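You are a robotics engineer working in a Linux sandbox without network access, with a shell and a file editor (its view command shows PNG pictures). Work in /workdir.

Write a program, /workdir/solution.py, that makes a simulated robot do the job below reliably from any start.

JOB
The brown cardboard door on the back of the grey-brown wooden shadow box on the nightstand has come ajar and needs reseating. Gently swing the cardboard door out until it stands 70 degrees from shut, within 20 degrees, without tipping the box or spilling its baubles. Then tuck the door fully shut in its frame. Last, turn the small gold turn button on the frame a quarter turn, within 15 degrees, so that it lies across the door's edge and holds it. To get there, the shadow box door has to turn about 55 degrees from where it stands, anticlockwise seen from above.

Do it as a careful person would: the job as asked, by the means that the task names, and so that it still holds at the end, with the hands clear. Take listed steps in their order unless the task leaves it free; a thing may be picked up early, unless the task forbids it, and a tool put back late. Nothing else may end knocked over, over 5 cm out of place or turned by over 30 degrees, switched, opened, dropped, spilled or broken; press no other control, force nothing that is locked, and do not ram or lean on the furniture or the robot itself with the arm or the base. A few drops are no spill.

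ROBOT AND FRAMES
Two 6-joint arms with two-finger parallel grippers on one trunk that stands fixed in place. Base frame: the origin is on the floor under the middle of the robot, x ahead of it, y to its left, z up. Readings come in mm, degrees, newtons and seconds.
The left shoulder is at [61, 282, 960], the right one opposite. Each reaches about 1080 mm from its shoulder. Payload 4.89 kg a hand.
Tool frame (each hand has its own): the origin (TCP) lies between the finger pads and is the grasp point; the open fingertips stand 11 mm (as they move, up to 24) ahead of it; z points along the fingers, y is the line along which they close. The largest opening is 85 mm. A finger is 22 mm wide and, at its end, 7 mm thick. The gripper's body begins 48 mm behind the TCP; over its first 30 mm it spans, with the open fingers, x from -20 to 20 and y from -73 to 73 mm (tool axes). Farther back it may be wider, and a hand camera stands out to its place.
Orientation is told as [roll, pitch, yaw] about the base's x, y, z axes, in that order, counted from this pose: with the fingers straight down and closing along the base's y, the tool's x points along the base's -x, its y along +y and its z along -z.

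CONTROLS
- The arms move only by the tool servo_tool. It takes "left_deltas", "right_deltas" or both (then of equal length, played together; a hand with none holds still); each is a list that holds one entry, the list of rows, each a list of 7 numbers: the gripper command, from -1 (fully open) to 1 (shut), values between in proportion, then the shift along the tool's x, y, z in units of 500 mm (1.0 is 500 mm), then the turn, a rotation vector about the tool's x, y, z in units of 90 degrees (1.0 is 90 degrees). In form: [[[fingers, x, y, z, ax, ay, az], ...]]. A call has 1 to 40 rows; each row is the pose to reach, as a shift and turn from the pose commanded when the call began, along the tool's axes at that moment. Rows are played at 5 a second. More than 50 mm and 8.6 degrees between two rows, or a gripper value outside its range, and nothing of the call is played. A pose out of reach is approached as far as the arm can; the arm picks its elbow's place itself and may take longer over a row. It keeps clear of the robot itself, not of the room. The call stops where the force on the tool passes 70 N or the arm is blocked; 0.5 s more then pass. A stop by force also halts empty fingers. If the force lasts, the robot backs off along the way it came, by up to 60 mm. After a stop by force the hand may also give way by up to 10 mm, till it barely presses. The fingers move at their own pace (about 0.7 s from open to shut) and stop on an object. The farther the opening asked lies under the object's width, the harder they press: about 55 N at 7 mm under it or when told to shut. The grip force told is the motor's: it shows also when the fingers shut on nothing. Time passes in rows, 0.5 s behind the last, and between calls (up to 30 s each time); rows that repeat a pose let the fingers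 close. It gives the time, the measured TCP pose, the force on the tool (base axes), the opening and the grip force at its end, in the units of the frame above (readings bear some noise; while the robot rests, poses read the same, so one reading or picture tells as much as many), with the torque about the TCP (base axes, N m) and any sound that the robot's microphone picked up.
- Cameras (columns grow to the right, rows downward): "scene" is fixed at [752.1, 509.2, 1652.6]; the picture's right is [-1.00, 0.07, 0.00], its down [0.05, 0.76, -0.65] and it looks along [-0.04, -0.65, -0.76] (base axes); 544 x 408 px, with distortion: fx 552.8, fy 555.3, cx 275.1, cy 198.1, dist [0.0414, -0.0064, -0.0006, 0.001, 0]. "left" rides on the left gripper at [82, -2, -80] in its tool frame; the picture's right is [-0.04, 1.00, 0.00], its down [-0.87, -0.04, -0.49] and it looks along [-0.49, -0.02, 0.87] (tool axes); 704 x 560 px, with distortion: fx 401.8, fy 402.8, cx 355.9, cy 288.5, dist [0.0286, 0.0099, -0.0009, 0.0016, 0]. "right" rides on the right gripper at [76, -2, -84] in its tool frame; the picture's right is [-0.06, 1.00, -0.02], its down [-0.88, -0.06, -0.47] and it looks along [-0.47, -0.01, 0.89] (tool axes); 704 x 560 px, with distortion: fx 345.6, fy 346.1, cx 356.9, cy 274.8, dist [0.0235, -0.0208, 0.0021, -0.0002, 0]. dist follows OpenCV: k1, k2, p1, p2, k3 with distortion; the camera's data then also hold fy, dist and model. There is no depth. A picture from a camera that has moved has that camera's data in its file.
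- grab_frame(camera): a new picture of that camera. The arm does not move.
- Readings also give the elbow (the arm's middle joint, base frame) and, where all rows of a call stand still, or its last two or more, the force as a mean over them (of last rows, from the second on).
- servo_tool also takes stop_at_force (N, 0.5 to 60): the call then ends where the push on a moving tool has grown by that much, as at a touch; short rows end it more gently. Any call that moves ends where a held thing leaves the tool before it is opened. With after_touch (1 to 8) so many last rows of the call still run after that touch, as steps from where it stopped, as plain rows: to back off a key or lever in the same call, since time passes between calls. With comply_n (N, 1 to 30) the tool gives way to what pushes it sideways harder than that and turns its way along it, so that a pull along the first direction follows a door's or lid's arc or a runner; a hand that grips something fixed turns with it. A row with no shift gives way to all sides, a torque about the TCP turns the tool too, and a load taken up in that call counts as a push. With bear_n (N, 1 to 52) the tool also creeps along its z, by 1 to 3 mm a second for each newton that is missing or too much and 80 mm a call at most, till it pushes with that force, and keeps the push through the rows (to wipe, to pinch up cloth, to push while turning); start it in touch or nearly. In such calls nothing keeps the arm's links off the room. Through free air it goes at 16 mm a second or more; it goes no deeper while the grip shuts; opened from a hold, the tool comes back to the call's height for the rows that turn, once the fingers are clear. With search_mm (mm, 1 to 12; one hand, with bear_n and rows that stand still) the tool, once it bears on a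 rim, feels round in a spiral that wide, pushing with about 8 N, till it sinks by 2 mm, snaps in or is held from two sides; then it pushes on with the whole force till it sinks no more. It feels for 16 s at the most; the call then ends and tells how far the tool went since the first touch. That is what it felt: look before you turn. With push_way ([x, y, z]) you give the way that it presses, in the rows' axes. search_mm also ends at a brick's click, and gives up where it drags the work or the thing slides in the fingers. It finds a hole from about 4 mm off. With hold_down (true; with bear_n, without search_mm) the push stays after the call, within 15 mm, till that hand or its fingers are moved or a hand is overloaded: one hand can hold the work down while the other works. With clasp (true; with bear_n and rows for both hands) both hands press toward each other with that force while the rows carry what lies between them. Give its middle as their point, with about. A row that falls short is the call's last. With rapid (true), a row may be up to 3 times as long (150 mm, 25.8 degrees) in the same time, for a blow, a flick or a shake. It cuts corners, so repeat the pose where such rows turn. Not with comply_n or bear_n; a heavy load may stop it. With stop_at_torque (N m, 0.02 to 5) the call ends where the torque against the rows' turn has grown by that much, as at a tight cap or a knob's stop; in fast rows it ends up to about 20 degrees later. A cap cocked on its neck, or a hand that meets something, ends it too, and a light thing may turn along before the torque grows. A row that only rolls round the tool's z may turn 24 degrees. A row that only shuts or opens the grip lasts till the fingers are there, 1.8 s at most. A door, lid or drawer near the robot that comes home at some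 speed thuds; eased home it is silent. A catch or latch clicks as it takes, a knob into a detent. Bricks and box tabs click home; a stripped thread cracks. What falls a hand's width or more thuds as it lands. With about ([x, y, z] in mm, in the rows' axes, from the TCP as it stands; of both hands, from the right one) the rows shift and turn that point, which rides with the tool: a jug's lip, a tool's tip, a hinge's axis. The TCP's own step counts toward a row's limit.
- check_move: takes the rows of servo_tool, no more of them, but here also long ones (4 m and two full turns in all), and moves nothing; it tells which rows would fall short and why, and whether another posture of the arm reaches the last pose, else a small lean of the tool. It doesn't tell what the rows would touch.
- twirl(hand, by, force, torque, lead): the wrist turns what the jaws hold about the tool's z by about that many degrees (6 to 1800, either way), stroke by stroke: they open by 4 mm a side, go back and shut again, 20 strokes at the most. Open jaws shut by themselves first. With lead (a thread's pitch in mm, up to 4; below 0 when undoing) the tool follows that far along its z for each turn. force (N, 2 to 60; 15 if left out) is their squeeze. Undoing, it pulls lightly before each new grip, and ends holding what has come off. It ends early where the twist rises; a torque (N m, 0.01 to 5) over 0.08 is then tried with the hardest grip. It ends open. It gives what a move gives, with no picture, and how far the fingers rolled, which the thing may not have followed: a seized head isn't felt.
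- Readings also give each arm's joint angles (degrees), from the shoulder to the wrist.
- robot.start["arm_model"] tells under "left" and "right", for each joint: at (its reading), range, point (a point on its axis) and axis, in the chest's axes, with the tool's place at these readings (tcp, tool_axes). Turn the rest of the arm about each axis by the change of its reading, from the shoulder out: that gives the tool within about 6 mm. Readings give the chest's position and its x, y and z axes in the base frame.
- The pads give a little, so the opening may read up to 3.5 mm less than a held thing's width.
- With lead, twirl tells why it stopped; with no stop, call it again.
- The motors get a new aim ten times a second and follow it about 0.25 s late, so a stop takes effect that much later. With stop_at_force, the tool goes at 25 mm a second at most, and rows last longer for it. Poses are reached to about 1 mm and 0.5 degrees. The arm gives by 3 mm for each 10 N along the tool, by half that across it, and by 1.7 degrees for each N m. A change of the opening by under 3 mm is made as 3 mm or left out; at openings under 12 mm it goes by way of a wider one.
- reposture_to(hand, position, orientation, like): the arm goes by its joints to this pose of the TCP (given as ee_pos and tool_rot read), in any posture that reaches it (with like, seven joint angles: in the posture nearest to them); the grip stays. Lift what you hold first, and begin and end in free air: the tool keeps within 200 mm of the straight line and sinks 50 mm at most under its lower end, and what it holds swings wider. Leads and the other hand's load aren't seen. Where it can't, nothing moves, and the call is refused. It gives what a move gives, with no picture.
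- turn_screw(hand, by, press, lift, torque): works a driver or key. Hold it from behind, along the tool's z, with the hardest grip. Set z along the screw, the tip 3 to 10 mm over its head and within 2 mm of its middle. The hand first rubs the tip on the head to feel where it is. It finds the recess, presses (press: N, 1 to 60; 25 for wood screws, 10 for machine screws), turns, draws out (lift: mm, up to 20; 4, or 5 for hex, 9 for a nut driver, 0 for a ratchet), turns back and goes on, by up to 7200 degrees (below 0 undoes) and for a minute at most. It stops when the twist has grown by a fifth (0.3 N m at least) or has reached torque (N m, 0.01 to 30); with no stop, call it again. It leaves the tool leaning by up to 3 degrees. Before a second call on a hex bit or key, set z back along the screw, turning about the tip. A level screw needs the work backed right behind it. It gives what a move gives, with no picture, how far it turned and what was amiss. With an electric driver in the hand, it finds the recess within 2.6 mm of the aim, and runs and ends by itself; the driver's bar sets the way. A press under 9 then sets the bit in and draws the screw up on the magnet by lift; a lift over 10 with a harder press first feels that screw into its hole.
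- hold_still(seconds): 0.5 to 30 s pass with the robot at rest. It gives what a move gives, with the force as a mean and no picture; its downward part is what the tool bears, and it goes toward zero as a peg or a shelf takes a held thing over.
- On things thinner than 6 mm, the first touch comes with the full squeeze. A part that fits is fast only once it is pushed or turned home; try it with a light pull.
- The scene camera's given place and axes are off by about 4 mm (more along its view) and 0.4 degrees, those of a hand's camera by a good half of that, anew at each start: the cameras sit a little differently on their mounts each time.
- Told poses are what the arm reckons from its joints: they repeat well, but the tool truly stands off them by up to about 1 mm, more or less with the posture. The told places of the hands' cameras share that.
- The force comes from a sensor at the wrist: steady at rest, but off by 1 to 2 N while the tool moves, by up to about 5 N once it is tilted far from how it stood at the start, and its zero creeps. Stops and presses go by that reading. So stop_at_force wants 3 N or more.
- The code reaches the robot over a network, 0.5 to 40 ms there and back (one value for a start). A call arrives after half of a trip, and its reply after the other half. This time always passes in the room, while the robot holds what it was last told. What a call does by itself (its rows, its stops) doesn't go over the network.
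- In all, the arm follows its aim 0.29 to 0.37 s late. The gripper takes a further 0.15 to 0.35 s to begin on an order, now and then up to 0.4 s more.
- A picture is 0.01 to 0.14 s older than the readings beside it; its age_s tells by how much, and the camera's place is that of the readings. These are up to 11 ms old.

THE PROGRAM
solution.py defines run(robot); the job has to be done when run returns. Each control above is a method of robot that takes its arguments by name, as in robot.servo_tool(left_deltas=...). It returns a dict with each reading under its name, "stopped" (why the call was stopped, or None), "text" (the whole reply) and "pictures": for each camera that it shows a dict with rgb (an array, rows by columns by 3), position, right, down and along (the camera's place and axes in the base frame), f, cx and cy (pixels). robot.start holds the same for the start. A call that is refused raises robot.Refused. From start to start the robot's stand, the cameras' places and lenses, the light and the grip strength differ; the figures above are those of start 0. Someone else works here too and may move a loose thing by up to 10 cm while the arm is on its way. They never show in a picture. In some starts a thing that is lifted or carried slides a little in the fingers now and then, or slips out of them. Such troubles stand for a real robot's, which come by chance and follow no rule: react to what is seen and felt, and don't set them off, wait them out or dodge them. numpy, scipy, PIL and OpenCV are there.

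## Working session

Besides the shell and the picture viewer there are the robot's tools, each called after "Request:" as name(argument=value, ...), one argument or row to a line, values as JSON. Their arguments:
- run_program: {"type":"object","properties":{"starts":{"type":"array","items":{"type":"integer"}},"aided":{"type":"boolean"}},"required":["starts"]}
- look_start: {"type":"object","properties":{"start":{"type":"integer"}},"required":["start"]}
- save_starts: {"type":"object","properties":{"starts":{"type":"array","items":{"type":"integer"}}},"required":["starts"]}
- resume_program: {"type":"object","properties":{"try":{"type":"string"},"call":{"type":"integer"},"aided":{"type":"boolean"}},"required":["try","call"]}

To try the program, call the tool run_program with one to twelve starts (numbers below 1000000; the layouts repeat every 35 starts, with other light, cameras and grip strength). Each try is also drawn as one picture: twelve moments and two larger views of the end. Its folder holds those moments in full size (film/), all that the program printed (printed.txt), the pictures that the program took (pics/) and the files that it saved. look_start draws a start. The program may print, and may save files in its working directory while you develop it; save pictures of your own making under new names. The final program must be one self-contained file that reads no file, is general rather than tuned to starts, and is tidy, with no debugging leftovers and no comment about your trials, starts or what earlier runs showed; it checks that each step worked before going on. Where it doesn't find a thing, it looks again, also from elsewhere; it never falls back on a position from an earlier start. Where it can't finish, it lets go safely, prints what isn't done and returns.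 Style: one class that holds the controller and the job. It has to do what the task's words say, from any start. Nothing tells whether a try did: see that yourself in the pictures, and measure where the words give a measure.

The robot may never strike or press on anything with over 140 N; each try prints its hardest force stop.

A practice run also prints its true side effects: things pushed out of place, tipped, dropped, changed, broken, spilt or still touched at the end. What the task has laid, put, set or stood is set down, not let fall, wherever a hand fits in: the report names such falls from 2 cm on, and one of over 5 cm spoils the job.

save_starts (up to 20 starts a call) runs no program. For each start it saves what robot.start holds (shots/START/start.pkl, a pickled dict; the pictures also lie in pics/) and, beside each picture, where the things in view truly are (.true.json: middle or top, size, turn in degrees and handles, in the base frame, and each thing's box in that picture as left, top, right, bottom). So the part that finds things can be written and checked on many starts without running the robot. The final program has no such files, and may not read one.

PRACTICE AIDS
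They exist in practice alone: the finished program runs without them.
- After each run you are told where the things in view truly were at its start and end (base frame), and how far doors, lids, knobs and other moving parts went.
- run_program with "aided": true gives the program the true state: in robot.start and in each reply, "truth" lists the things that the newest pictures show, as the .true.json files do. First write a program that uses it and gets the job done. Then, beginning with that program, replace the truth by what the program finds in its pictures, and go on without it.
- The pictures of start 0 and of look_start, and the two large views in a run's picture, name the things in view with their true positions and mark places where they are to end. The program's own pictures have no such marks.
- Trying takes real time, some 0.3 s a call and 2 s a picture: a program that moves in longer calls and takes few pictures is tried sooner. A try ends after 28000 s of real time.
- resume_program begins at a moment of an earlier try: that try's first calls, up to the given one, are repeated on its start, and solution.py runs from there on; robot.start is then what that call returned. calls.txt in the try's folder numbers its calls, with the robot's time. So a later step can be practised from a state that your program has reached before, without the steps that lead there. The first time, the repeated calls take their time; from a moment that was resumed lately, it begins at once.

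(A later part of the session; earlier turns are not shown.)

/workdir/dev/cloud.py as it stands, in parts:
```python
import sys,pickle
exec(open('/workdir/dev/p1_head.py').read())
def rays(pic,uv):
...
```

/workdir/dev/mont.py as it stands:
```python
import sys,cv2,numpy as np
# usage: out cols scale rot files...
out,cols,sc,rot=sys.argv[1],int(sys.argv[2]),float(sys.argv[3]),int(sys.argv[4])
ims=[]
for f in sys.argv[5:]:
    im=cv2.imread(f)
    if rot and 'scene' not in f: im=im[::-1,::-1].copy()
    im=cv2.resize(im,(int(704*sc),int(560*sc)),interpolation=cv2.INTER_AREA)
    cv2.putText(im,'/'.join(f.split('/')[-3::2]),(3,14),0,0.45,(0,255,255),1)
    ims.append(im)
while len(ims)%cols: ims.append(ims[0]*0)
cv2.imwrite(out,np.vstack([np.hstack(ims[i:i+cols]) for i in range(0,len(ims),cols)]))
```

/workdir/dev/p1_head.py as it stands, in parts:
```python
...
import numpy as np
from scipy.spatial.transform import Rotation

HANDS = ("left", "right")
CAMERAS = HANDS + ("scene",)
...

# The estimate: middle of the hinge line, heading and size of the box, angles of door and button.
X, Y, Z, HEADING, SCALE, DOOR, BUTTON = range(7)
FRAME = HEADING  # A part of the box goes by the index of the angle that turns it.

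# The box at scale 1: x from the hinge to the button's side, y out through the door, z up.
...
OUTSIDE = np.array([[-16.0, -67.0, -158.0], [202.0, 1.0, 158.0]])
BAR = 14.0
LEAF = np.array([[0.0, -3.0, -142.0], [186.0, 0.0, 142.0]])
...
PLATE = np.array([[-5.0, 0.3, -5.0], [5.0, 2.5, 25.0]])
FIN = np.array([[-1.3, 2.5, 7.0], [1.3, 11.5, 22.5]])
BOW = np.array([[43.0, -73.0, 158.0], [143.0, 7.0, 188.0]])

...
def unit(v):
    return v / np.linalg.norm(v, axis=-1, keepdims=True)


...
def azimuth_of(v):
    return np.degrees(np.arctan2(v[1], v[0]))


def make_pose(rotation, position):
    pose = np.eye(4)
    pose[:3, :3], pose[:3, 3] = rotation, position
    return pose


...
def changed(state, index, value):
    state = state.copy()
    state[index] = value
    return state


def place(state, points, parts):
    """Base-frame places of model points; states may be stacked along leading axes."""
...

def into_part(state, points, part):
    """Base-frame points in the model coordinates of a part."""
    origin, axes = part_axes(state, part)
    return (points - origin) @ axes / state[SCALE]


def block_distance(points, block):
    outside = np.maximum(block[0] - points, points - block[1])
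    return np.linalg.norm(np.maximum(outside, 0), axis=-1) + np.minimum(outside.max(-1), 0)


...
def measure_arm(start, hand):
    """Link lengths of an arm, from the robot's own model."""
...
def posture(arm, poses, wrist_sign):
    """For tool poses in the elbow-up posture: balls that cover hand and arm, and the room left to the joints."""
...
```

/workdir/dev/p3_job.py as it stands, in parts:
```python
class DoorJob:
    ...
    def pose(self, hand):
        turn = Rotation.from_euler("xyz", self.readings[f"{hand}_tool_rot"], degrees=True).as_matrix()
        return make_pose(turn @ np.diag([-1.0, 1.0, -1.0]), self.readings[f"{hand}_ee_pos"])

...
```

View /workdir/pics/m.png

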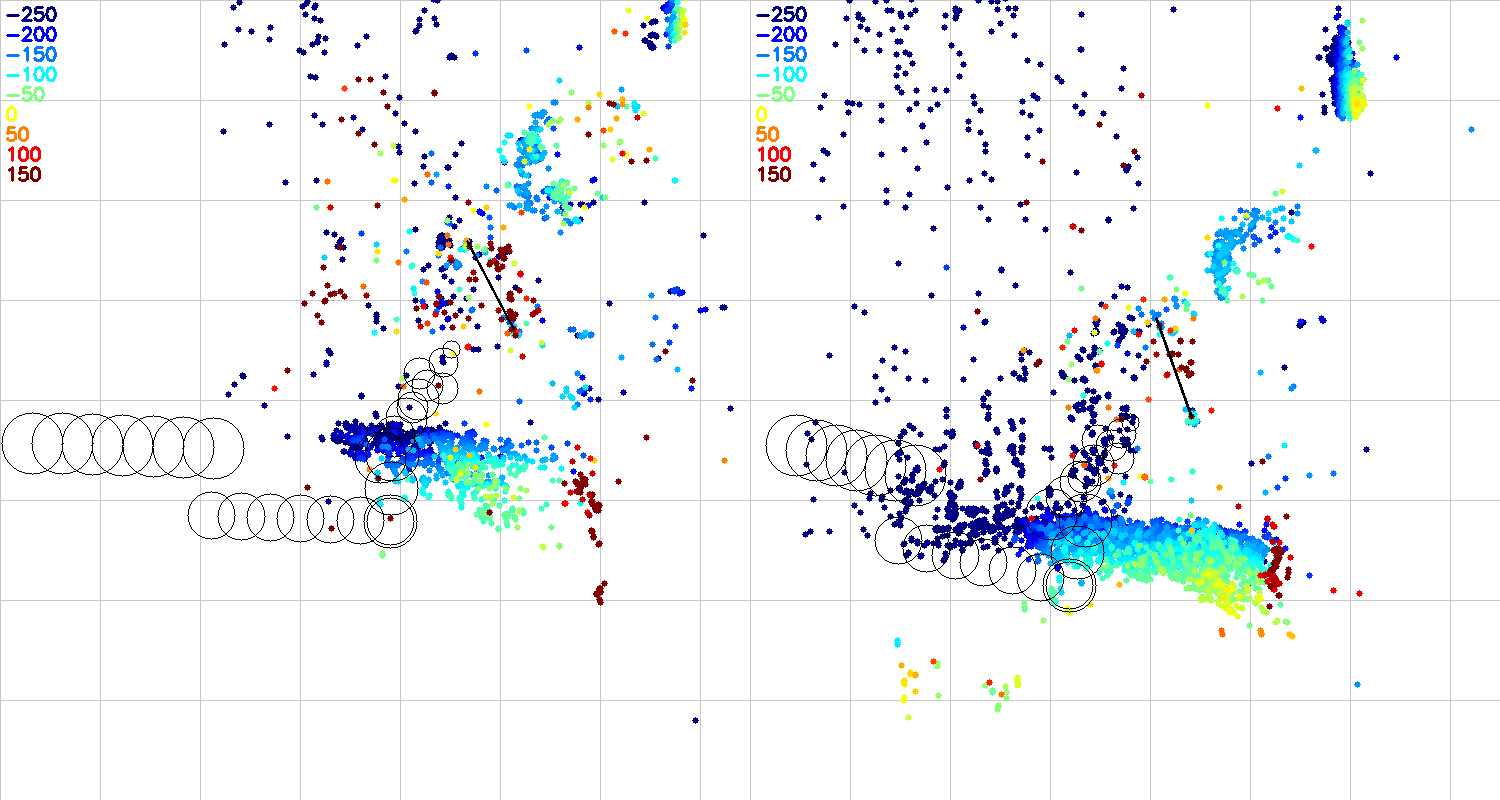

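```bash
cd /workdir; python3 dev/mont.py pics/m.png 2 1.0 0 runs/010_start70/pics/055_left.png runs/010_start70/pics/063_left.png runs/010_start89/pics/061_right.png runs/010_start97/pics/076_left.png
```

```text
[ WARN:0@0.007] global loadsave.cpp:275 findDecoder imread_('runs/010_start70/pics/055_left.png'): can't open/read file: check file path/integrity
Traceback (most recent call last):
  File "/workdir/dev/mont.py", line 8, in <module>
    im=cv2.resize(im,(int(704*sc),int(560*sc)),interpolation=cv2.INTER_AREA)
cv2.error: OpenCV(4.12.0) /io/opencv/modules/imgproc/src/resize.cpp:4208: error: (-215:Assertion failed) !ssize.empty() in function 'resize'
```

View /workdir/pics/m.png

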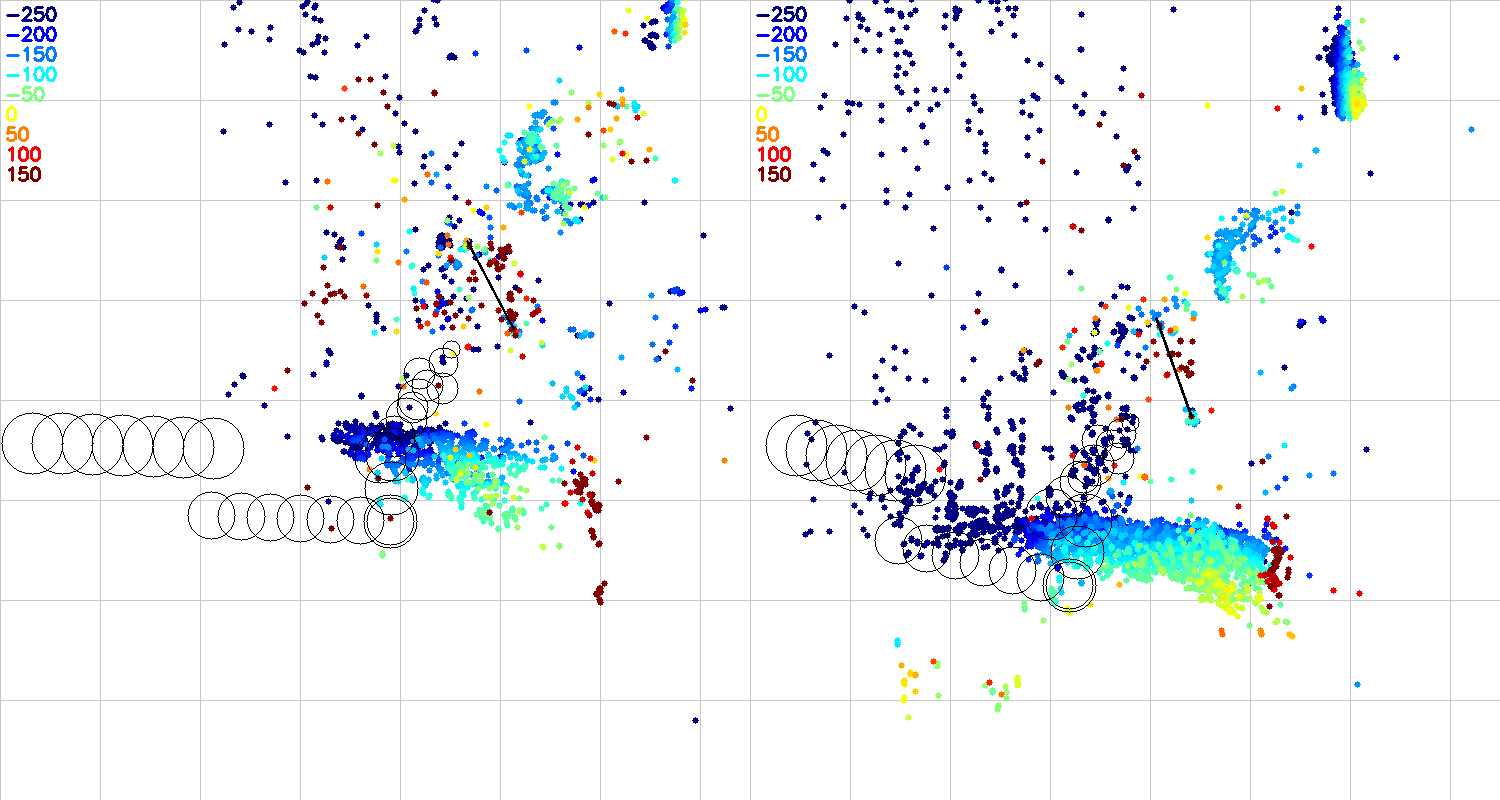

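```bash
cd /workdir; cat > dev/mlog.py <<'E'
import sys,cv2,pickle,glob,numpy as np
# usage: cols scale run:idx ...
cols,sc=int(sys.argv[1]),float(sys.argv[2]); ims=[]; C={}
for a in sys.argv[3:]:
    r,i=a.split(':')
    if r not in C: C={r:pickle.load(open(sorted(glob.glob(f'/workdir/runs/*_start{r}/data.pkl'))[-1],'rb'))}
    for k in i.split(','):
        l=C[r]['log'][int(k)]
        im=cv2.resize(np.asarray(l['pic']['rgb'])[...,::-1],(int(704*sc),int(560*sc)),interpolation=cv2.INTER_AREA)
        cv2.putText(im,f"{r}:{k} {l['cam']}",(3,14),0,0.45,(0,255,255),1); ims.append(im)
while len(ims)%cols: ims.append(ims[0]*0)
cv2.imwrite('/workdir/pics/m.png',np.vstack([np.hstack(ims[i:i+cols]) for i in range(0,len(ims),cols)]))
E
python3 -c "
import pickle
D=pickle.load(open('/workdir/runs/010_start70/data.pkl','rb'));print([(i,l['cam'][0],l['tag'],l['epoch']) for i,l in enumerate(D['log'])])"; python3 dev/mlog.py 2 1 70:18,22 89:21 97:24
```

```text
[(0, 'l', 'start', 0), (1, 'r', 'start', 0), (2, 's', 'start', 0), (3, 'l', 1, 0), (4, 'r', 1, 0), (5, 's', 1, 0), (6, 'l', 2, 0), (7, 'r', 2, 0), (8, 'l', 3, 1), (9, 'r', 3, 1), (10, 'l', 4, 1), (11, 'r', 4, 1), (12, 'l', 5, 2), (13, 'r', 5, 2), (14, 'l', 6, 2), (15, 'l', 7, 2), (16, 'l', 8, 2), (17, 'r', 8, 2), (18, 'l', 9, 3), (19, 'l', 10, 3), (20, 'l', 11, 3), (21, 'r', 11, 3), (22, 'l', 12, 3), (23, 'r', 12, 3), (24, 'l', 13, 4), (25, 'r', 13, 4), (26, 'l', 14, 4), (27, 'l', 15, 4)]
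```

View /workdir/pics/m.png

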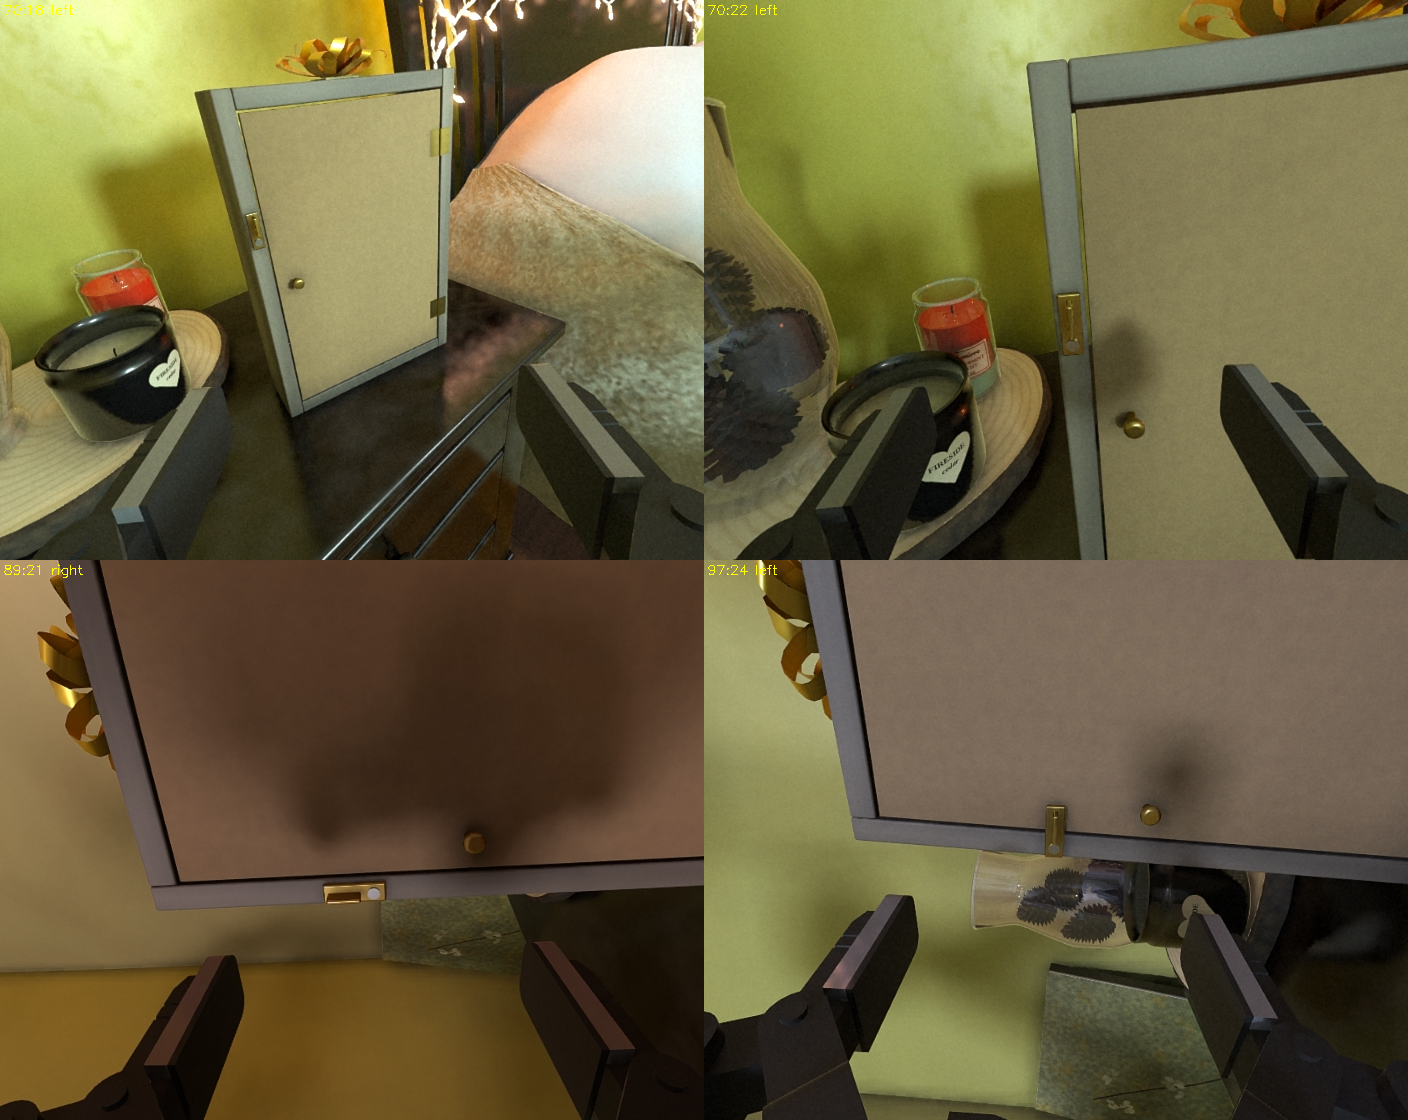

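```bash
cd /workdir; python3 - <<'E'
s=open('dev/p1_head.py').read()
a=s.index('def into_part'); b=s.index('def block_distance')
s=s[:a]+'''def into_part(state, points, part):
    """Base-frame points in the model coordinates of the frame or the door; states may be stacked."""
    s = np.moveaxis(state[..., None], -2, 0)
    a = np.radians(s[HEADING] + s[DOOR] * (part == DOOR))
    x, y, z = ((points[..., i] - s[i]) / s[SCALE] for i in (X, Y, Z))
    return np.stack([x * np.cos(a) + y * np.sin(a), y * np.cos(a) - x * np.sin(a), z], -1)


'''+s[b:]
s=s.replace('''BOW = np.array(''','''# The pad of an open finger, in the tool frame, and blocks that cover the whole finger.
PAD = np.array([[-11.0, 43.5, -26.5], [11.0, 49.5, 11.0]])
FINGER = np.array([[[-14, 40, -30], [14, 58, 14]], [[-20, 35, -70], [20, 78, -18]]], float)
BOW = np.array(''')
open('dev/p1_head.py','w').write(s)
E
cat > dev/p2_sight.py <<'E'


def wire_model():
    """The model's edges cut into pieces: their ends, their parts, the edges they belong to, and the solid blocks."""
    opening = OUTSIDE + np.array([[BAR, 0, BAR], [-BAR, 0, -BAR]])
    solids = [(DOOR, LEAF)]
    for axis, side in itertools.product((X, Z), (0, 1)):
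        solids.append((FRAME, changed(OUTSIDE, (1 - side, axis), opening[side, axis])))
    outlines = [(FRAME, OUTSIDE), (DOOR, LEAF), (BUTTON, changed(PLATE, (0, Y), PLATE[1, Y])),
                (FRAME, changed(opening, (0, Y), opening[1, Y])), (FRAME, changed(opening, (1, Y), opening[0, Y]))]
    outlines += [(TOOL, changed(PAD, (0, X), PAD[1, X]) * [1, side, 1]) for side in (1, -1)]
    pieces = []
    for part, block in outlines:
        corners = np.array(sorted(set(itertools.product(*block.T))))
        for a, b in itertools.combinations(corners, 2):
            length = np.linalg.norm(b - a)
            if np.count_nonzero(b - a) == 1 and length > 4.5:
                cuts = np.linspace(a, b, max(round(length / (28 if length > 50 else 12)), 1) + 1)
                pieces += [(ends, part, len(pieces)) for ends in zip(cuts, cuts[1:])]
    return (*map(np.array, zip(*pieces)), solids)


PIECES, PARTS, EDGES, SOLIDS = wire_model()


def make_view(camera, picture, tool, balls):
    """A picture with its camera, the pose of the hand that carries it, and balls that cover the arms in sight."""
    rgb = np.asarray(picture["rgb"], np.float32)
    first = MOUNTS + 6 * CAMERAS.index(camera)
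    return dict(picture, shade=np.log(cv2.GaussianBlur(rgb, (0, 0), 0.7) + 12), eye=np.array(picture["position"]),
                axes=np.array([picture[key] for key in ("right", "down", "along")]), tool=tool, balls=balls,
                mount=slice(first, first + 6), size=np.array(rgb.shape[1::-1]))


def project(view, mount, points):
    """Pixels of base-frame points, for a camera that is off its given place by a small shift and turn."""
    axes = Rotation.from_rotvec(mount[3:], degrees=True).as_matrix() @ view["axes"]
    eye = view["eye"] + mount[:3] @ view["axes"]
    x, y, z = np.moveaxis((points - eye.astype(points.dtype)) @ axes.T.astype(points.dtype), -1, 0)
    x, y = (np.clip(v / np.maximum(z, 1e-3), -1.5, 1.5) for v in (x, y))
    k1, k2, p1, p2, k3 = map(float, view["dist"])
    r = x * x + y * y
    gain = 1 + r * (k1 + r * (k2 + r * k3)) + 2 * (p1 * y + p2 * x)
    return np.stack([float(view["f"]) * (x * gain + p2 * r) + float(view["cx"]),
                     float(view["fy"]) * (y * gain + p1 * r) + float(view["cy"])], -1)


def in_picture(view, pixels, border):
    return ((pixels > border) & (pixels < view["size"] - 1 - border)).all(-1)


def crosses(eye, points, block):
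    """Whether a block lies between the eye and each of the points, all in the block's axes."""
    enter, leave = 0, 1
    for axis in (X, Y, Z):
        ray = eye[..., axis] - points[..., axis]
        a, b = ((float(face) - points[..., axis]) / (ray + (ray == 0)) for face in block[:, axis] + (0.1, -0.1))
        enter, leave = np.maximum(enter, np.minimum(a, b)), np.minimum(leave, np.maximum(a, b))
    return enter < leave


def behind_box(view, state, points, solids):
    return np.any([crosses(into_part(state, view["eye"][None].astype(state.dtype), part), into_part(state, points, part), block)
                   for part, block in solids], 0)


def behind_robot(view, points):
    ray, centres = points - view["eye"], view["balls"][:, :3] - view["eye"]
    along = np.clip(ray @ centres.T / (ray * ray).sum(1)[:, None], 0, 1)
    hidden = (np.linalg.norm(along[..., None] * ray[:, None] - centres, axis=-1) < view["balls"][:, 3]).any(1)
    if view["tool"] is not None:
        eye, local = ((p - view["tool"][:3, 3]) @ view["tool"][:3, :3] for p in (view["eye"], points))
        for block, side in itertools.product(FINGER, ([1, 1, 1], [1, -1, 1])):
            hidden |= crosses(eye * side, local * side, block)
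    return hidden


def piece_points(view, state, points):
    """Base-frame places of one point on each piece of the wire model."""
    placed = place(state, points, PARTS)
    if view["tool"] is not None:
        placed[PARTS == TOOL] = points[PARTS == TOOL] @ view["tool"][:3, :3].T + view["tool"][:3, 3]
    return placed


def find_edges(view, ends, normals, reach=22, count=8):
    """The clearest edges beside each line in the picture: their offsets in pixels and their clearness from 0 to 1."""
    along = np.linspace(ends[0], ends[1], 20, axis=1)[:, 2:-2]
    grid = along[:, :, None] + np.arange(-reach - 2, reach + 3)[:, None] * normals[:, None, None]
    strips = cv2.remap(view["shade"], grid.reshape(len(grid), -1, 2).astype(np.float32), None, cv2.INTER_LINEAR,
                       borderMode=cv2.BORDER_REPLICATE).reshape(*grid.shape[:3], 3)
    slope = strips[:, :, 2:] - strips[:, :, :-2]
    strength, roughness = np.linalg.norm(slope.mean(1), axis=-1), np.linalg.norm(slope.std(1), axis=-1)
    before, peak, after = strength[:, :-2], strength[:, 1:-1], strength[:, 2:]
    clearness = (peak > before) * (peak >= after) * peak ** 2 / (peak ** 2 + roughness[:, 1:-1] ** 2 + 0.1 ** 2)
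    offsets = np.arange(-reach, reach + 1) + 0.5 * (after - before) / np.maximum(2 * peak - before - after, 1e-6)
    best = np.argsort(-clearness, 1)[:, :count]
    return np.take_along_axis(np.clip(offsets, -99, 99), best, 1), np.take_along_axis(clearness, best, 1)


def measure(view, state):
    """For the pieces in sight: the edges beside them, and how far each unknown shifts them across."""
    middles = PIECES.mean(1)
    points = piece_points(view, state, middles)
    ends = np.array([project(view, state[view["mount"]], piece_points(view, state, PIECES[:, i])) for i in (0, 1)])
    free = ~behind_box(view, state, points, SOLIDS) & ~behind_robot(view, points)
    seen = np.where(PARTS == TOOL, view["tool"] is not None, free)
    seen &= in_picture(view, ends, 3).all(0) & (np.linalg.norm(ends[1] - ends[0], axis=1) > 6)
    if not seen.any():
        return None
    normals = unit((ends[1] - ends[0])[seen]) @ np.array([[0, 1], [-1, 0]])
    nudged = state + 1e-3 * np.vstack([np.eye(len(state)), np.zeros(len(state))])
    pixels = np.array([project(view, s[view["mount"]], piece_points(view, s, middles)[seen]) for s in nudged])
    offsets, clearness = find_edges(view, ends[:, seen], normals)
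    return dict(slopes=1e3 * ((pixels[:-1] - pixels[-1]) * normals).sum(-1).T, offsets=offsets, clearness=clearness,
                zoom=view["f"] / ((points[seen] - view["eye"]) @ view["axes"][2]), part=PARTS[seen], edge=EDGES[seen],
                seen=np.flatnonzero(seen), pixel=pixels[-1], normal=normals)


def match(found, shifts, tolerance):
    """For pieces shifted by so many pixels: the offsets of the edges they take, and how sure each match is."""
    fit = found["clearness"] * np.exp(-0.5 * ((found["offsets"] - shifts[..., None]) / tolerance[:, None]) ** 2)
    return found["offsets"][np.arange(len(tolerance)), fit.argmax(-1)], fit.max(-1)


def best_basin(found, covariance, rng, tries=120):
    """The change of the state that matches the most edges, among fits begun all over its uncertainty."""
    slopes, tight = found["slopes"], 0.5 + 0.35 * found["zoom"]
    steps = rng.multivariate_normal(np.zeros(len(covariance)), covariance, tries) * np.linspace(0, 1.5, tries)[:, None]
    prior = np.linalg.inv(covariance)
    for widen in (4, 3, 2, 2, 1.5, 1, 1):
        offsets, sure = match(found, steps @ slopes.T, widen * tight)
        weighted = slopes.T * (sure / (sure + 0.2) / (widen * tight) ** 2 / 3)[:, None]
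        steps = np.linalg.solve(weighted @ slopes + prior, weighted @ offsets[..., None])[..., 0]
    sure = match(found, steps @ slopes.T, tight)[1]
    return steps[np.argmax(np.log(sure + 0.2).sum(1) / 3 - 0.5 * (steps @ prior * steps).sum(1))]


def fit_model(views, expected, covariance, rng):
    """Update the estimate by the edges in the views. Also gives, for each part, the share of its edges that match."""
    state = expected
    for turn in range(3):
        measured = [(view, found) for view in views if (found := measure(view, state))]
        found = {key: np.concatenate([m[key] for _, m in measured]) for key in measured[0][1]}
        found["offsets"] = found["offsets"] + (found["slopes"] @ (state - expected))[:, None]
        if turn == 0:
            state = expected + best_basin(found, covariance, rng)
            continue
        # Errors that pieces share: those of their edge's place, and those of the hand's told pose.
        shared = []
        for view, m in measured:
            sway = m["slopes"][:, view["mount"]] * POSE_ERROR * (m["part"] != TOOL)[:, None]
            bias = np.hypot(0.4, 0.35 * m["zoom"])
            shared.append(sway @ sway.T + np.outer(bias, bias) * np.equal.outer(m["edge"], m["edge"]))
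        link = found["slopes"] @ covariance
        spread = link @ found["slopes"].T + block_diag(*shared)
        shifts, tight = found["slopes"] @ (state - expected), 0.5 + 0.35 * found["zoom"]
        for _ in range(3):
            offsets, sure = match(found, shifts, tight)
            weights = np.linalg.inv(spread + np.diag(0.5 ** 2 / (sure ** 2 + 1e-6)))
            state = expected + link.T @ weights @ offsets
            shifts = (found["slopes"] @ (state - expected) + spread @ weights @ offsets) / 2
    support = {part: sure[found["part"] == part].sum() / ((found["part"] == part).sum() + 1) for part in (FRAME, DOOR, BUTTON, TOOL)}
    LAST.update(measured=measured, sure=sure, residual=offsets - found["slopes"] @ (state - expected), found=found)
    return state, covariance - link.T @ weights @ link, support
LAST = {}
E
python3 - <<'E'
s=open('/workdir/dev/p1_head.py').read()
s=s.replace('''# The estimate: middle of the hinge line, heading and size of the box, angles of door and button.
X, Y, Z, HEADING, SCALE, DOOR, BUTTON = range(7)
FRAME = HEADING  # A part of the box goes by the index of the angle that turns it.
''','''# The estimate: middle of the hinge line, heading and size of the box, angles of door and button,
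# then for each camera the shift and turn by which it is off its given place.
X, Y, Z, HEADING, SCALE, DOOR, BUTTON, MOUNTS = range(8)
FRAME, TOOL = HEADING, MOUNTS  # A part of the model goes by the index of what turns it.
MOUNT_ERROR = np.r_[np.tile([2.5, 2.5, 3.5, 0.25, 0.25, 0.25], 2), 4, 4, 6, 0.4, 0.4, 0.4]
POSE_ERROR = np.repeat([0.4, 0.05], 3)
''').replace("from scipy.spatial","from scipy.linalg import block_diag\nfrom scipy.spatial")
open('/workdir/dev/p1_head.py','w').write(s)
E
cat > dev/tv.py <<'E'
import sys,pickle,glob,time
exec(open('/workdir/dev/p1_head.py').read()+open('/workdir/dev/p2_sight.py').read())
np.set_printoptions(precision=1,suppress=True,linewidth=220,floatmode='fixed',sign=' ')
def true_state(T):
    d, b = T['shadow box door'], T['shadow box turn button']
    v = np.array(b['pivot']) - d['pivot']
    sc=T['shadow box']['size'][2]/316 if 'shadow box' in T else np.hypot(*v[:2]) / 194.7
    return np.r_[d['pivot'], azimuth_of(v) - 0.3, sc, d['now'], b['now'], np.zeros(18)]
def load(r):
    f=r+'/data.pkl' if '/' in str(r) else sorted(glob.glob(f'/workdir/runs/*_start{r}/data.pkl'))[-1]
    D=pickle.load(open(f,'rb')); arms={h:measure_arm(D['log'][0]['readings'],h) for h in HANDS}
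    for l in D['log']:
        R=l['readings']
        P={h:make_pose(Rotation.from_euler('xyz',R[h+'_tool_rot'],degrees=True).as_matrix()@np.diag([-1.,1,-1]),R[h+'_ee_pos']) for h in HANDS}
        balls=np.vstack([posture(arms[h],P[h][None],np.sign(R[h+'_joint angles'][5]))[0][0] for h in HANDS if h!=l['cam']])
        l['view']=make_view(l['cam'],l['pic'],P.get(l['cam']),balls)
        if l['truth']: l['true']=true_state({**D['truth'],**l['truth']})
    return D
def draw(view,state,sc=1):
    im=np.asarray(view['rgb'])[...,::-1]; im=(255*(im/255.)**0.75).astype(np.uint8); im=cv2.resize(im,None,fx=sc,fy=sc)
    m=measure(view,state)
    if m:
        off,sure=match(m,0*m['zoom'],0.5+0.35*m['zoom'])
        for p,n,s in zip(m['pixel'],m['normal'],sure):
            t=np.array([n[1],-n[0]])*3/sc; a,b=(((q+0.5)*sc-0.5)*16 for q in (p-t,p+t))
            cv2.line(im,tuple(map(int,a)),tuple(map(int,b)),(0,255,0) if s>0.3 else (0,0,255),1,cv2.LINE_AA,4)
    return im
def sheet(ims,cols,w=704,h=560):
    ims=[cv2.resize(i,(w,h),interpolation=cv2.INTER_AREA) for i in ims]
    while len(ims)%cols: ims.append(ims[0]*0)
    cv2.imwrite('/workdir/pics/m.png',np.vstack([np.hstack(ims[i:i+cols]) for i in range(0,len(ims),cols)]))
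def looks(D):
    return [list(g) for _,g in itertools.groupby(D['log'],lambda l:1 if l['tag']=='start' else l['tag'])]
E
cat > dev/t1.py <<'E'
exec(open('/workdir/dev/tv.py').read())
rng=np.random.default_rng(0)
D=load(sys.argv[1]); ims=[]; show=list(map(int,sys.argv[2].split(','))) if len(sys.argv)>2 else []
st=D['log'][0]['true'].copy(); cov=np.diag(np.r_[5,5,5,2,0.015,3,5,MOUNT_ERROR]**2); ep=0; k=0
for G in looks(D):
    T=G[0]['true']
    if G[0]['epoch']!=ep:
        ep=G[0]['epoch']; i,v=[(DOOR,70),(DOOR,21),(DOOR,0),(BUTTON,0)][ep-1]; st[i]=v; cov=cov+np.diag(changed(np.r_[2,2,0.3,1,0,0.3,1,np.zeros(18)],i,3)**2)
    t=time.time(); st,cov,sup=fit_model([l['view'] for l in G],st,cov,rng)
    e=(st-T)[:7]; e[4]*=100; sd=np.sqrt(np.diag(cov))[:7]; sd[4]*=100
    print(k,''.join(l['cam'][0] for l in G).ljust(6),e,sd,' '.join('%.2f'%v for v in sup.values()),st[7:10],st[13:16],'%.1fs'%(time.time()-t))
    for l in G:
        if k in show: ims.append(draw(l['view'],st))
        k+=1
if ims: sheet(ims,2)
E
python3 -c "
import pickle
D=pickle.load(open('/workdir/runs/010_start70/data.pkl','rb'));print({k:v for k,v in D['log'][22]['pic'].items() if k!='rgb'})"; python3 dev/t1.py 70 3,6,18,22
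```

```text
{'position': array([ 751.7,   99.4, 1013. ]), 'right': array([-0.2129, -0.9732, -0.0865]), 'down': array([-0.3456,  0.1578, -0.925 ]), 'along': array([ 0.9139, -0.1671, -0.3699]), 'f': 366.6, 'cx': 359.2, 'cy': 278.7, 'fy': 366.1, 'dist': array([ 0.0426,  0.01  ,  0.0011, -0.0013,  0.    ]), 'model': 'radial', 'age_s': 0.126}
0 lrslrs [ 1.4 -1.9 -0.5  0.1  0.3 -0.1 -4.9] [ 1.0  1.0  1.3  0.2  0.2  0.1  3.2] 0.70 0.61 0.39 0.76 [ 0.7  0.4  5.9] [-0.9 -3.3  1.5] 0.3s
6 lr     [ 1.4 -1.6 -0.7  0.1  0.3 -0.0 -3.7] [ 0.5  0.6  0.7  0.1  0.2  0.1  2.3] 0.65 0.68 0.31 0.65 [ 0.6  0.4  5.8] [-1.0 -3.4  1.5] 0.1s
8 lr     [ 1.3 -0.5 -0.7 -0.1  0.4 -0.2 -4.2] [ 0.7  0.6  0.6  0.2  0.1  0.2  2.4] 0.66 0.69 0.27 0.67 [ 0.6  0.4  5.8] [-1.0 -3.4  1.5] 0.1s
10 lr     [ 1.3 -0.4 -0.7 -0.1  0.4 -0.1 -4.0] [ 0.5  0.5  0.5  0.1  0.1  0.1  2.4] 0.66 0.70 0.26 0.67 [ 0.6  0.5  5.8] [-1.0 -3.5  1.5] 0.1s
12 lr     [ 1.4 -1.2 -0.8  0.0  0.4 -0.0 -6.3] [ 0.5  0.6  0.5  0.1  0.1  0.1  1.6] 0.67 0.73 0.38 0.69 [ 0.6  0.5  5.8] [-1.0 -3.5  1.4] 0.1s
14 l      [ 1.2 -1.0 -0.3 -0.0  0.3 -0.0 -5.1] [ 0.4  0.5  0.4  0.1  0.1  0.1  1.3] 0.73 0.71 0.45 0.54 [ 0.7  0.5  5.9] [-1.0 -3.5  1.4] 0.1s
15 l      [ 1.0 -0.8 -0.2  0.0  0.3 -0.0 -5.2] [ 0.4  0.3  0.3  0.1  0.1  0.1  1.3] 0.72 0.67 0.00 0.70 [ 0.7  0.4  5.9] [-1.0 -3.5  1.5] 0.0s
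16 lr     [ 1.0 -0.8 -0.1  0.0  0.3 -0.0 -5.2] [ 0.3  0.3  0.3  0.1  0.1  0.1  1.3] 0.64 0.71 0.48 0.66 [ 0.7  0.5  5.8] [-1.0 -3.5  1.4] 0.1s
18 l      [ 2.0 -2.2 -0.1  0.2  0.3  0.1 -4.6] [ 0.7  0.6  0.4  0.2  0.1  0.3  1.4] 0.79 0.81 0.36 0.54 [ 0.7  0.5  5.9] [-1.0 -3.5  1.4] 0.1s
19 l      [ 1.5 -1.6  0.0  0.3  0.3  0.1 -4.2] [ 0.5  0.4  0.3  0.1  0.1  0.1  1.2] 0.74 0.70 0.27 0.70 [ 0.7  0.5  5.9] [-1.1 -3.6  1.5] 0.0s
20 lr     [ 1.4 -1.6  0.1  0.2  0.2  0.2 -3.0] [ 0.4  0.3  0.3  0.1  0.1  0.1  0.9] 0.59 0.53 0.39 0.70 [ 0.7  0.5  5.9] [-1.1 -3.6  1.5] 0.1s
22 lr     [ 1.3 -1.5  0.1  0.3  0.2  0.1 -3.7] [ 0.3  0.3  0.2  0.1  0.1  0.1  0.8] 0.58 0.64 0.46 0.73 [ 0.7  0.5  5.9] [-1.1 -3.5  1.5] 0.1s
24 lr     [ 0.7 -1.1  0.1  0.2  0.2  0.2 -2.3] [ 0.7  0.5  0.3  0.1  0.1  0.2  1.2] 0.61 0.57 0.61 0.70 [ 0.7  0.5  5.9] [-1.1 -3.5  1.5] 0.1s
26 l      [ 0.9 -1.1  0.1  0.2  0.2  0.4 -1.9] [ 0.5  0.4  0.3  0.1  0.1  0.1  1.0] 0.77 0.77 0.52 0.63 [ 0.7  0.5  5.9] [-1.1 -3.5  1.5] 0.1s
27 l      [ 1.1 -1.0  0.1  0.2  0.2  0.4 -1.6] [ 0.4  0.3  0.3  0.1  0.1  0.1  0.9] 0.70 0.69 0.52 0.72 [ 0.7  0.5  5.9] [-1.2 -3.5  1.6] 0.0s
```

View /workdir/pics/m.png

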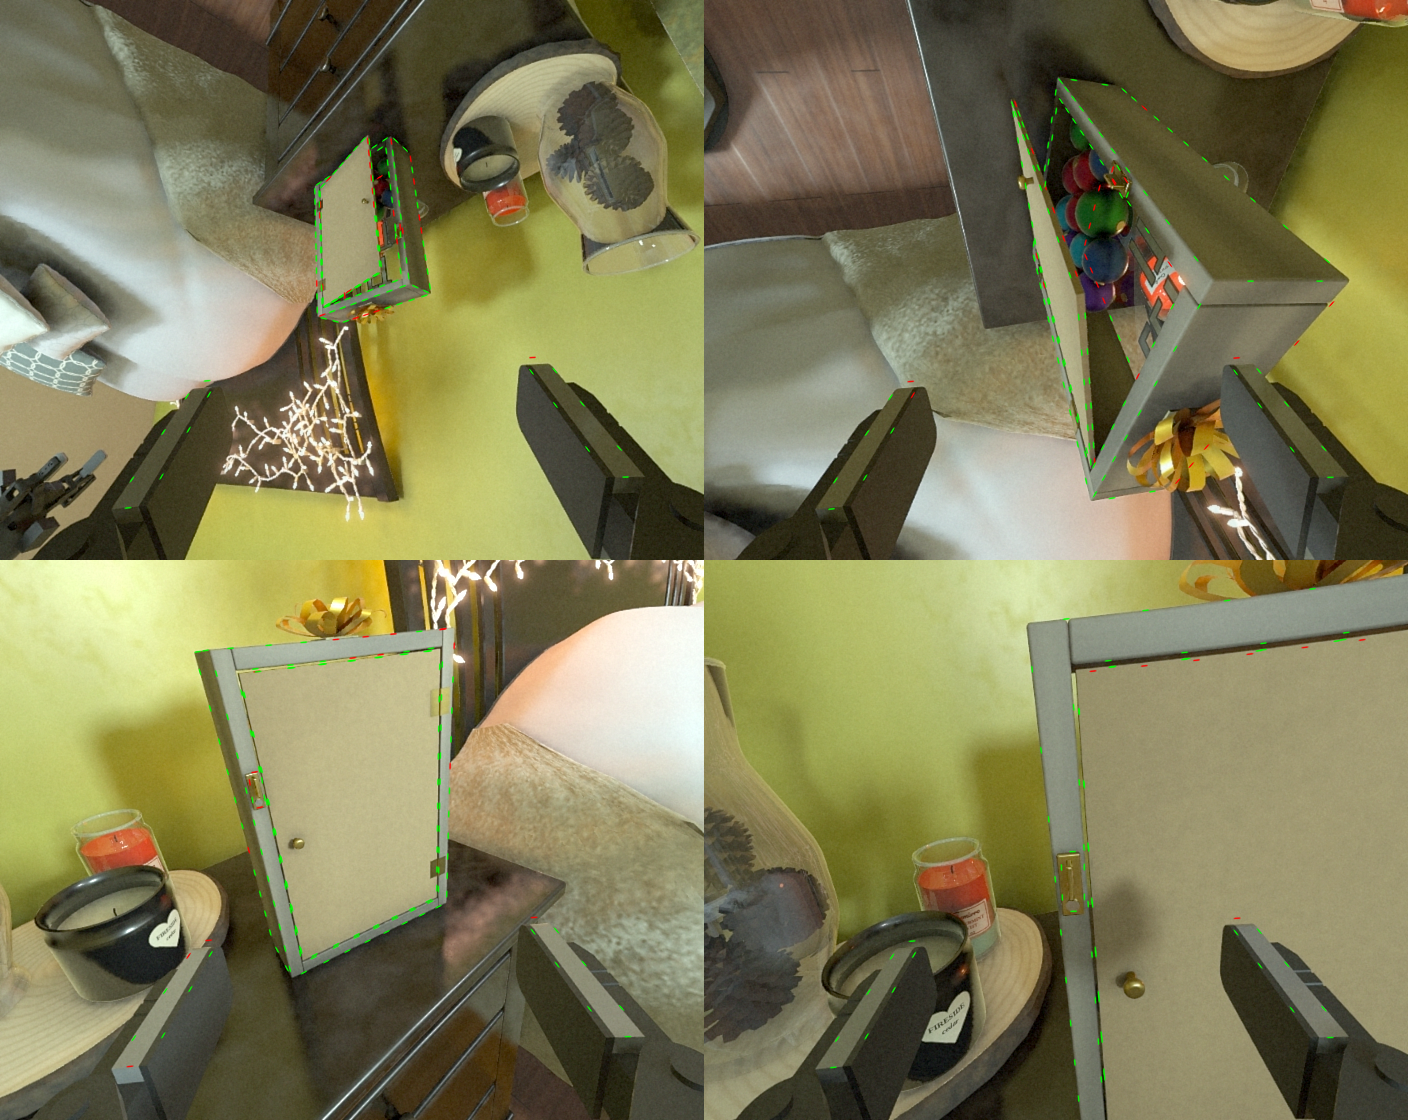

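```bash
cd /workdir; cat > dev/cal0.py <<'E'
import json,numpy as np
R=[]
for i in range(35):
    T={}
    for c in ('left','right','scene'): T.update({t['name']:t for t in json.load(open(f'/workdir/shots/{i}/pics/000_{c}.true.json'))['things']})
    if 'shadow box' not in T: continue
    d,b,x=T['shadow box door'],T['shadow box turn button'],T['shadow box']
    n=np.array(b['axis']); n/=np.linalg.norm(n); u=np.array([n[1],-n[0],0]); A=np.array([u,n,[0,0,1]]); s=x['size'][2]/316
    c,sn=np.cos(np.radians(15)),np.sin(np.radians(15)); Ad=np.array([c*u+sn*n,c*n-sn*u,[0,0,1]])
    f=lambda p,A=A:A@(np.array(p)-d['pivot'])/s
    R.append(np.r_[f(b['pivot']),f(b['centre']),f(x['centre']),np.array(x['size'])/s,f(d['centre'],Ad),f(d['handles'][0],Ad)])
R=np.array(R); np.set_printoptions(precision=2,suppress=True); print(len(R)); print(R.mean(0).reshape(-1,3)); print(R.std(0).reshape(-1,3))
E
python3 dev/cal0.py
cat > dev/cal.py <<'E'
exec(open('/workdir/dev/tv.py').read())
names='ox0 oy0 oz ox1 oy1 bar lx0 ly0 lx1 ly1 lz px py pz0 pz1 fx fy0 fy1 fz0 fz1'.split()
d0=np.array([-16,-67,158,202,1,14,0,-3,186,0,142,5,2.5,-5,25,11,43.5,49.5,-26.5,8.])
if len(sys.argv)>2: d0=np.array(eval(sys.argv[2]))
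def setd(d):
    global OUTSIDE,BAR,LEAF,PLATE,PAD,PIECES,PARTS,EDGES,SOLIDS
    OUTSIDE=np.array([[d[0],d[1],-d[2]],[d[3],d[4],d[2]]]); BAR=d[5]; LEAF=np.array([[d[6],d[7],-d[10]],[d[8],d[9],d[10]]])
    PLATE=np.array([[-d[11],0.3,d[13]],[d[11],d[12],d[14]]]); PAD=np.array([[-d[15],d[16],d[18]],[d[15],d[17],d[19]]])
    PIECES,PARTS,EDGES,SOLIDS=wire_model()
runs=sorted(glob.glob('/workdir/runs/0[01][09]_start*/data.pkl'))[1:]
S={}; d=d0.copy(); n=len(d); rng=np.random.default_rng(0)
for it in range(int(sys.argv[1])):
    M=[]
    for k in range(n): setd(changed(d,k,d[k]+1e-4)); M.append(PIECES.mean(1))
    setd(d); M0=PIECES.mean(1); H=np.eye(n)/4; g=(d0-d)/4; res=[]
    for f in runs:
        D=load(f[:-9]); L=D['log']
        TT=[[l['true'] for l in L if l['epoch']==e][-1] for e in range(L[-1]['epoch']+1)]
        while len(TT)<5: TT.append(TT[-1])
        # unknowns: mounts 18, z, scale, then per epoch x y heading door button
        x0=np.r_[np.zeros(18),TT[0][2],TT[0][4],np.concatenate([t[[0,1,3,5,6]] for t in TT])]
        sd=np.r_[MOUNT_ERROR,0.3,0.001,np.tile([0.4,0.4,0.2,0.05,0.05],5)]
        idx=lambda e:np.r_[20+5*(e*(e>2)),21+5*(e*(e>2)),18,22+5*(e*(e>2)),19,23+5*e,24+5*e,np.arange(18)]
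        if f not in S:
            x=x0.copy(); cov=np.diag(sd[idx(0)]**2)
            x[:18]=fit_model([l['view'] for l in L[:8]],x[idx(0)],cov,rng)[0][7:]; S[f]=(x,np.zeros((45,n)),d.copy())
        x,K,dl=S[f]; x=x-K@(d-dl)
        A=np.zeros((45+n,45+n)); b=np.zeros(45+n); A[:45,:45]=np.diag(sd**-2.); b[:45]=(x0-x)/sd**2
        for l in L:
            v=l['view']; st=x[idx(l['epoch'])]; m=measure(v,st)
            if not m: continue
            J=np.zeros((len(m['zoom']),45+n)); J[:,idx(l['epoch'])]=m['slopes']
            for k in range(n): J[:,45+k]=((project(v,st[v['mount']],piece_points(v,st,M[k])[m['seen']])-m['pixel'])*m['normal']).sum(1)*1e4
            off,sure=match(m,0*m['zoom'],(0.5+0.35*m['zoom'])*(1.5 if it==0 else 1))
            sway=m['slopes'][:,v['mount']]*POSE_ERROR*(m['part']!=TOOL)[:,None]; bias=np.hypot(0.4,0.15*m['zoom'])
            W=np.linalg.inv(sway@sway.T+np.outer(bias,bias)*np.equal.outer(m['edge'],m['edge'])+np.diag(0.25/(sure**2+1e-6)))
            A+=J.T@W@J; b+=J.T@W@off; res+=list(zip(m['edge'],off/m['zoom'],sure,m['zoom']))
        Ai=np.linalg.inv(A[:45,:45]); K=Ai@A[:45,45:]
        H+=A[45:,45:]-A[45:,:45]@K; g+=b[45:]-K.T@b[:45]; S[f]=(x+Ai@b[:45],K,d.copy())
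    d=d+1.3*np.linalg.solve(H,g); res=np.array(res)
    print(it,'%.3f'%res[:,2].mean(),' '.join('%s %.2f'%z for z in zip(names,d)),flush=True)
print(d.round(2).tolist())
m=np.array([s[0][:18] for s in S.values()]); np.set_printoptions(precision=2); print(m.mean(0)); print(m.std(0))
for e in np.unique(res[:,0]):
    r=res[(res[:,0]==e)&(res[:,3]>0.9)]; k=EDGES==e
    if len(r)>50: print(PARTS[k][0],PIECES[k][0,0].round().astype(int),PIECES[k][-1,1].round().astype(int),len(r),'sure %.2f off %.2f sd %.2f'%(r[:,2].mean(),np.average(r[:,1],weights=r[:,2]),np.average(r[:,1]**2,weights=r[:,2])**.5))
E
time python3 dev/cal.py 8
```

```text
30
[[194.57   1.14  46.41]
 [194.46   4.28  56.98]
 [ 92.74 -32.98   0.  ]
 [218.22  68.05 316.  ]
 [ 92.7   -1.92   0.  ]
 [168.79   9.23   0.  ]]
[[0.5  0.83 0.36]
 [0.43 0.83 0.51]
 [0.35 0.41 0.  ]
 [0.42 0.31 0.  ]
 [0.48 0.51 0.  ]
 [0.52 0.68 0.  ]]Traceback (most recent call last):
  File "/workdir/dev/cal.py", line 33, in <module>
    for k in range(n): J[:,45+k]=((project(v,st[v['mount']],piece_points(v,st,M[k])[m['seen']])-m['pixel'])*m['normal']).sum(1)*1e4
                                                            ~~~~~~~~~~~~^^^^^^^^^^^
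  File "<string>", line 275, in piece_points
  File "<string>", line 117, in place
ValueError: operands could not be broadcast together with shapes (244,) (242,) 

real	0m1.218s
user	0m1.717s
sys	0m0.245s
```

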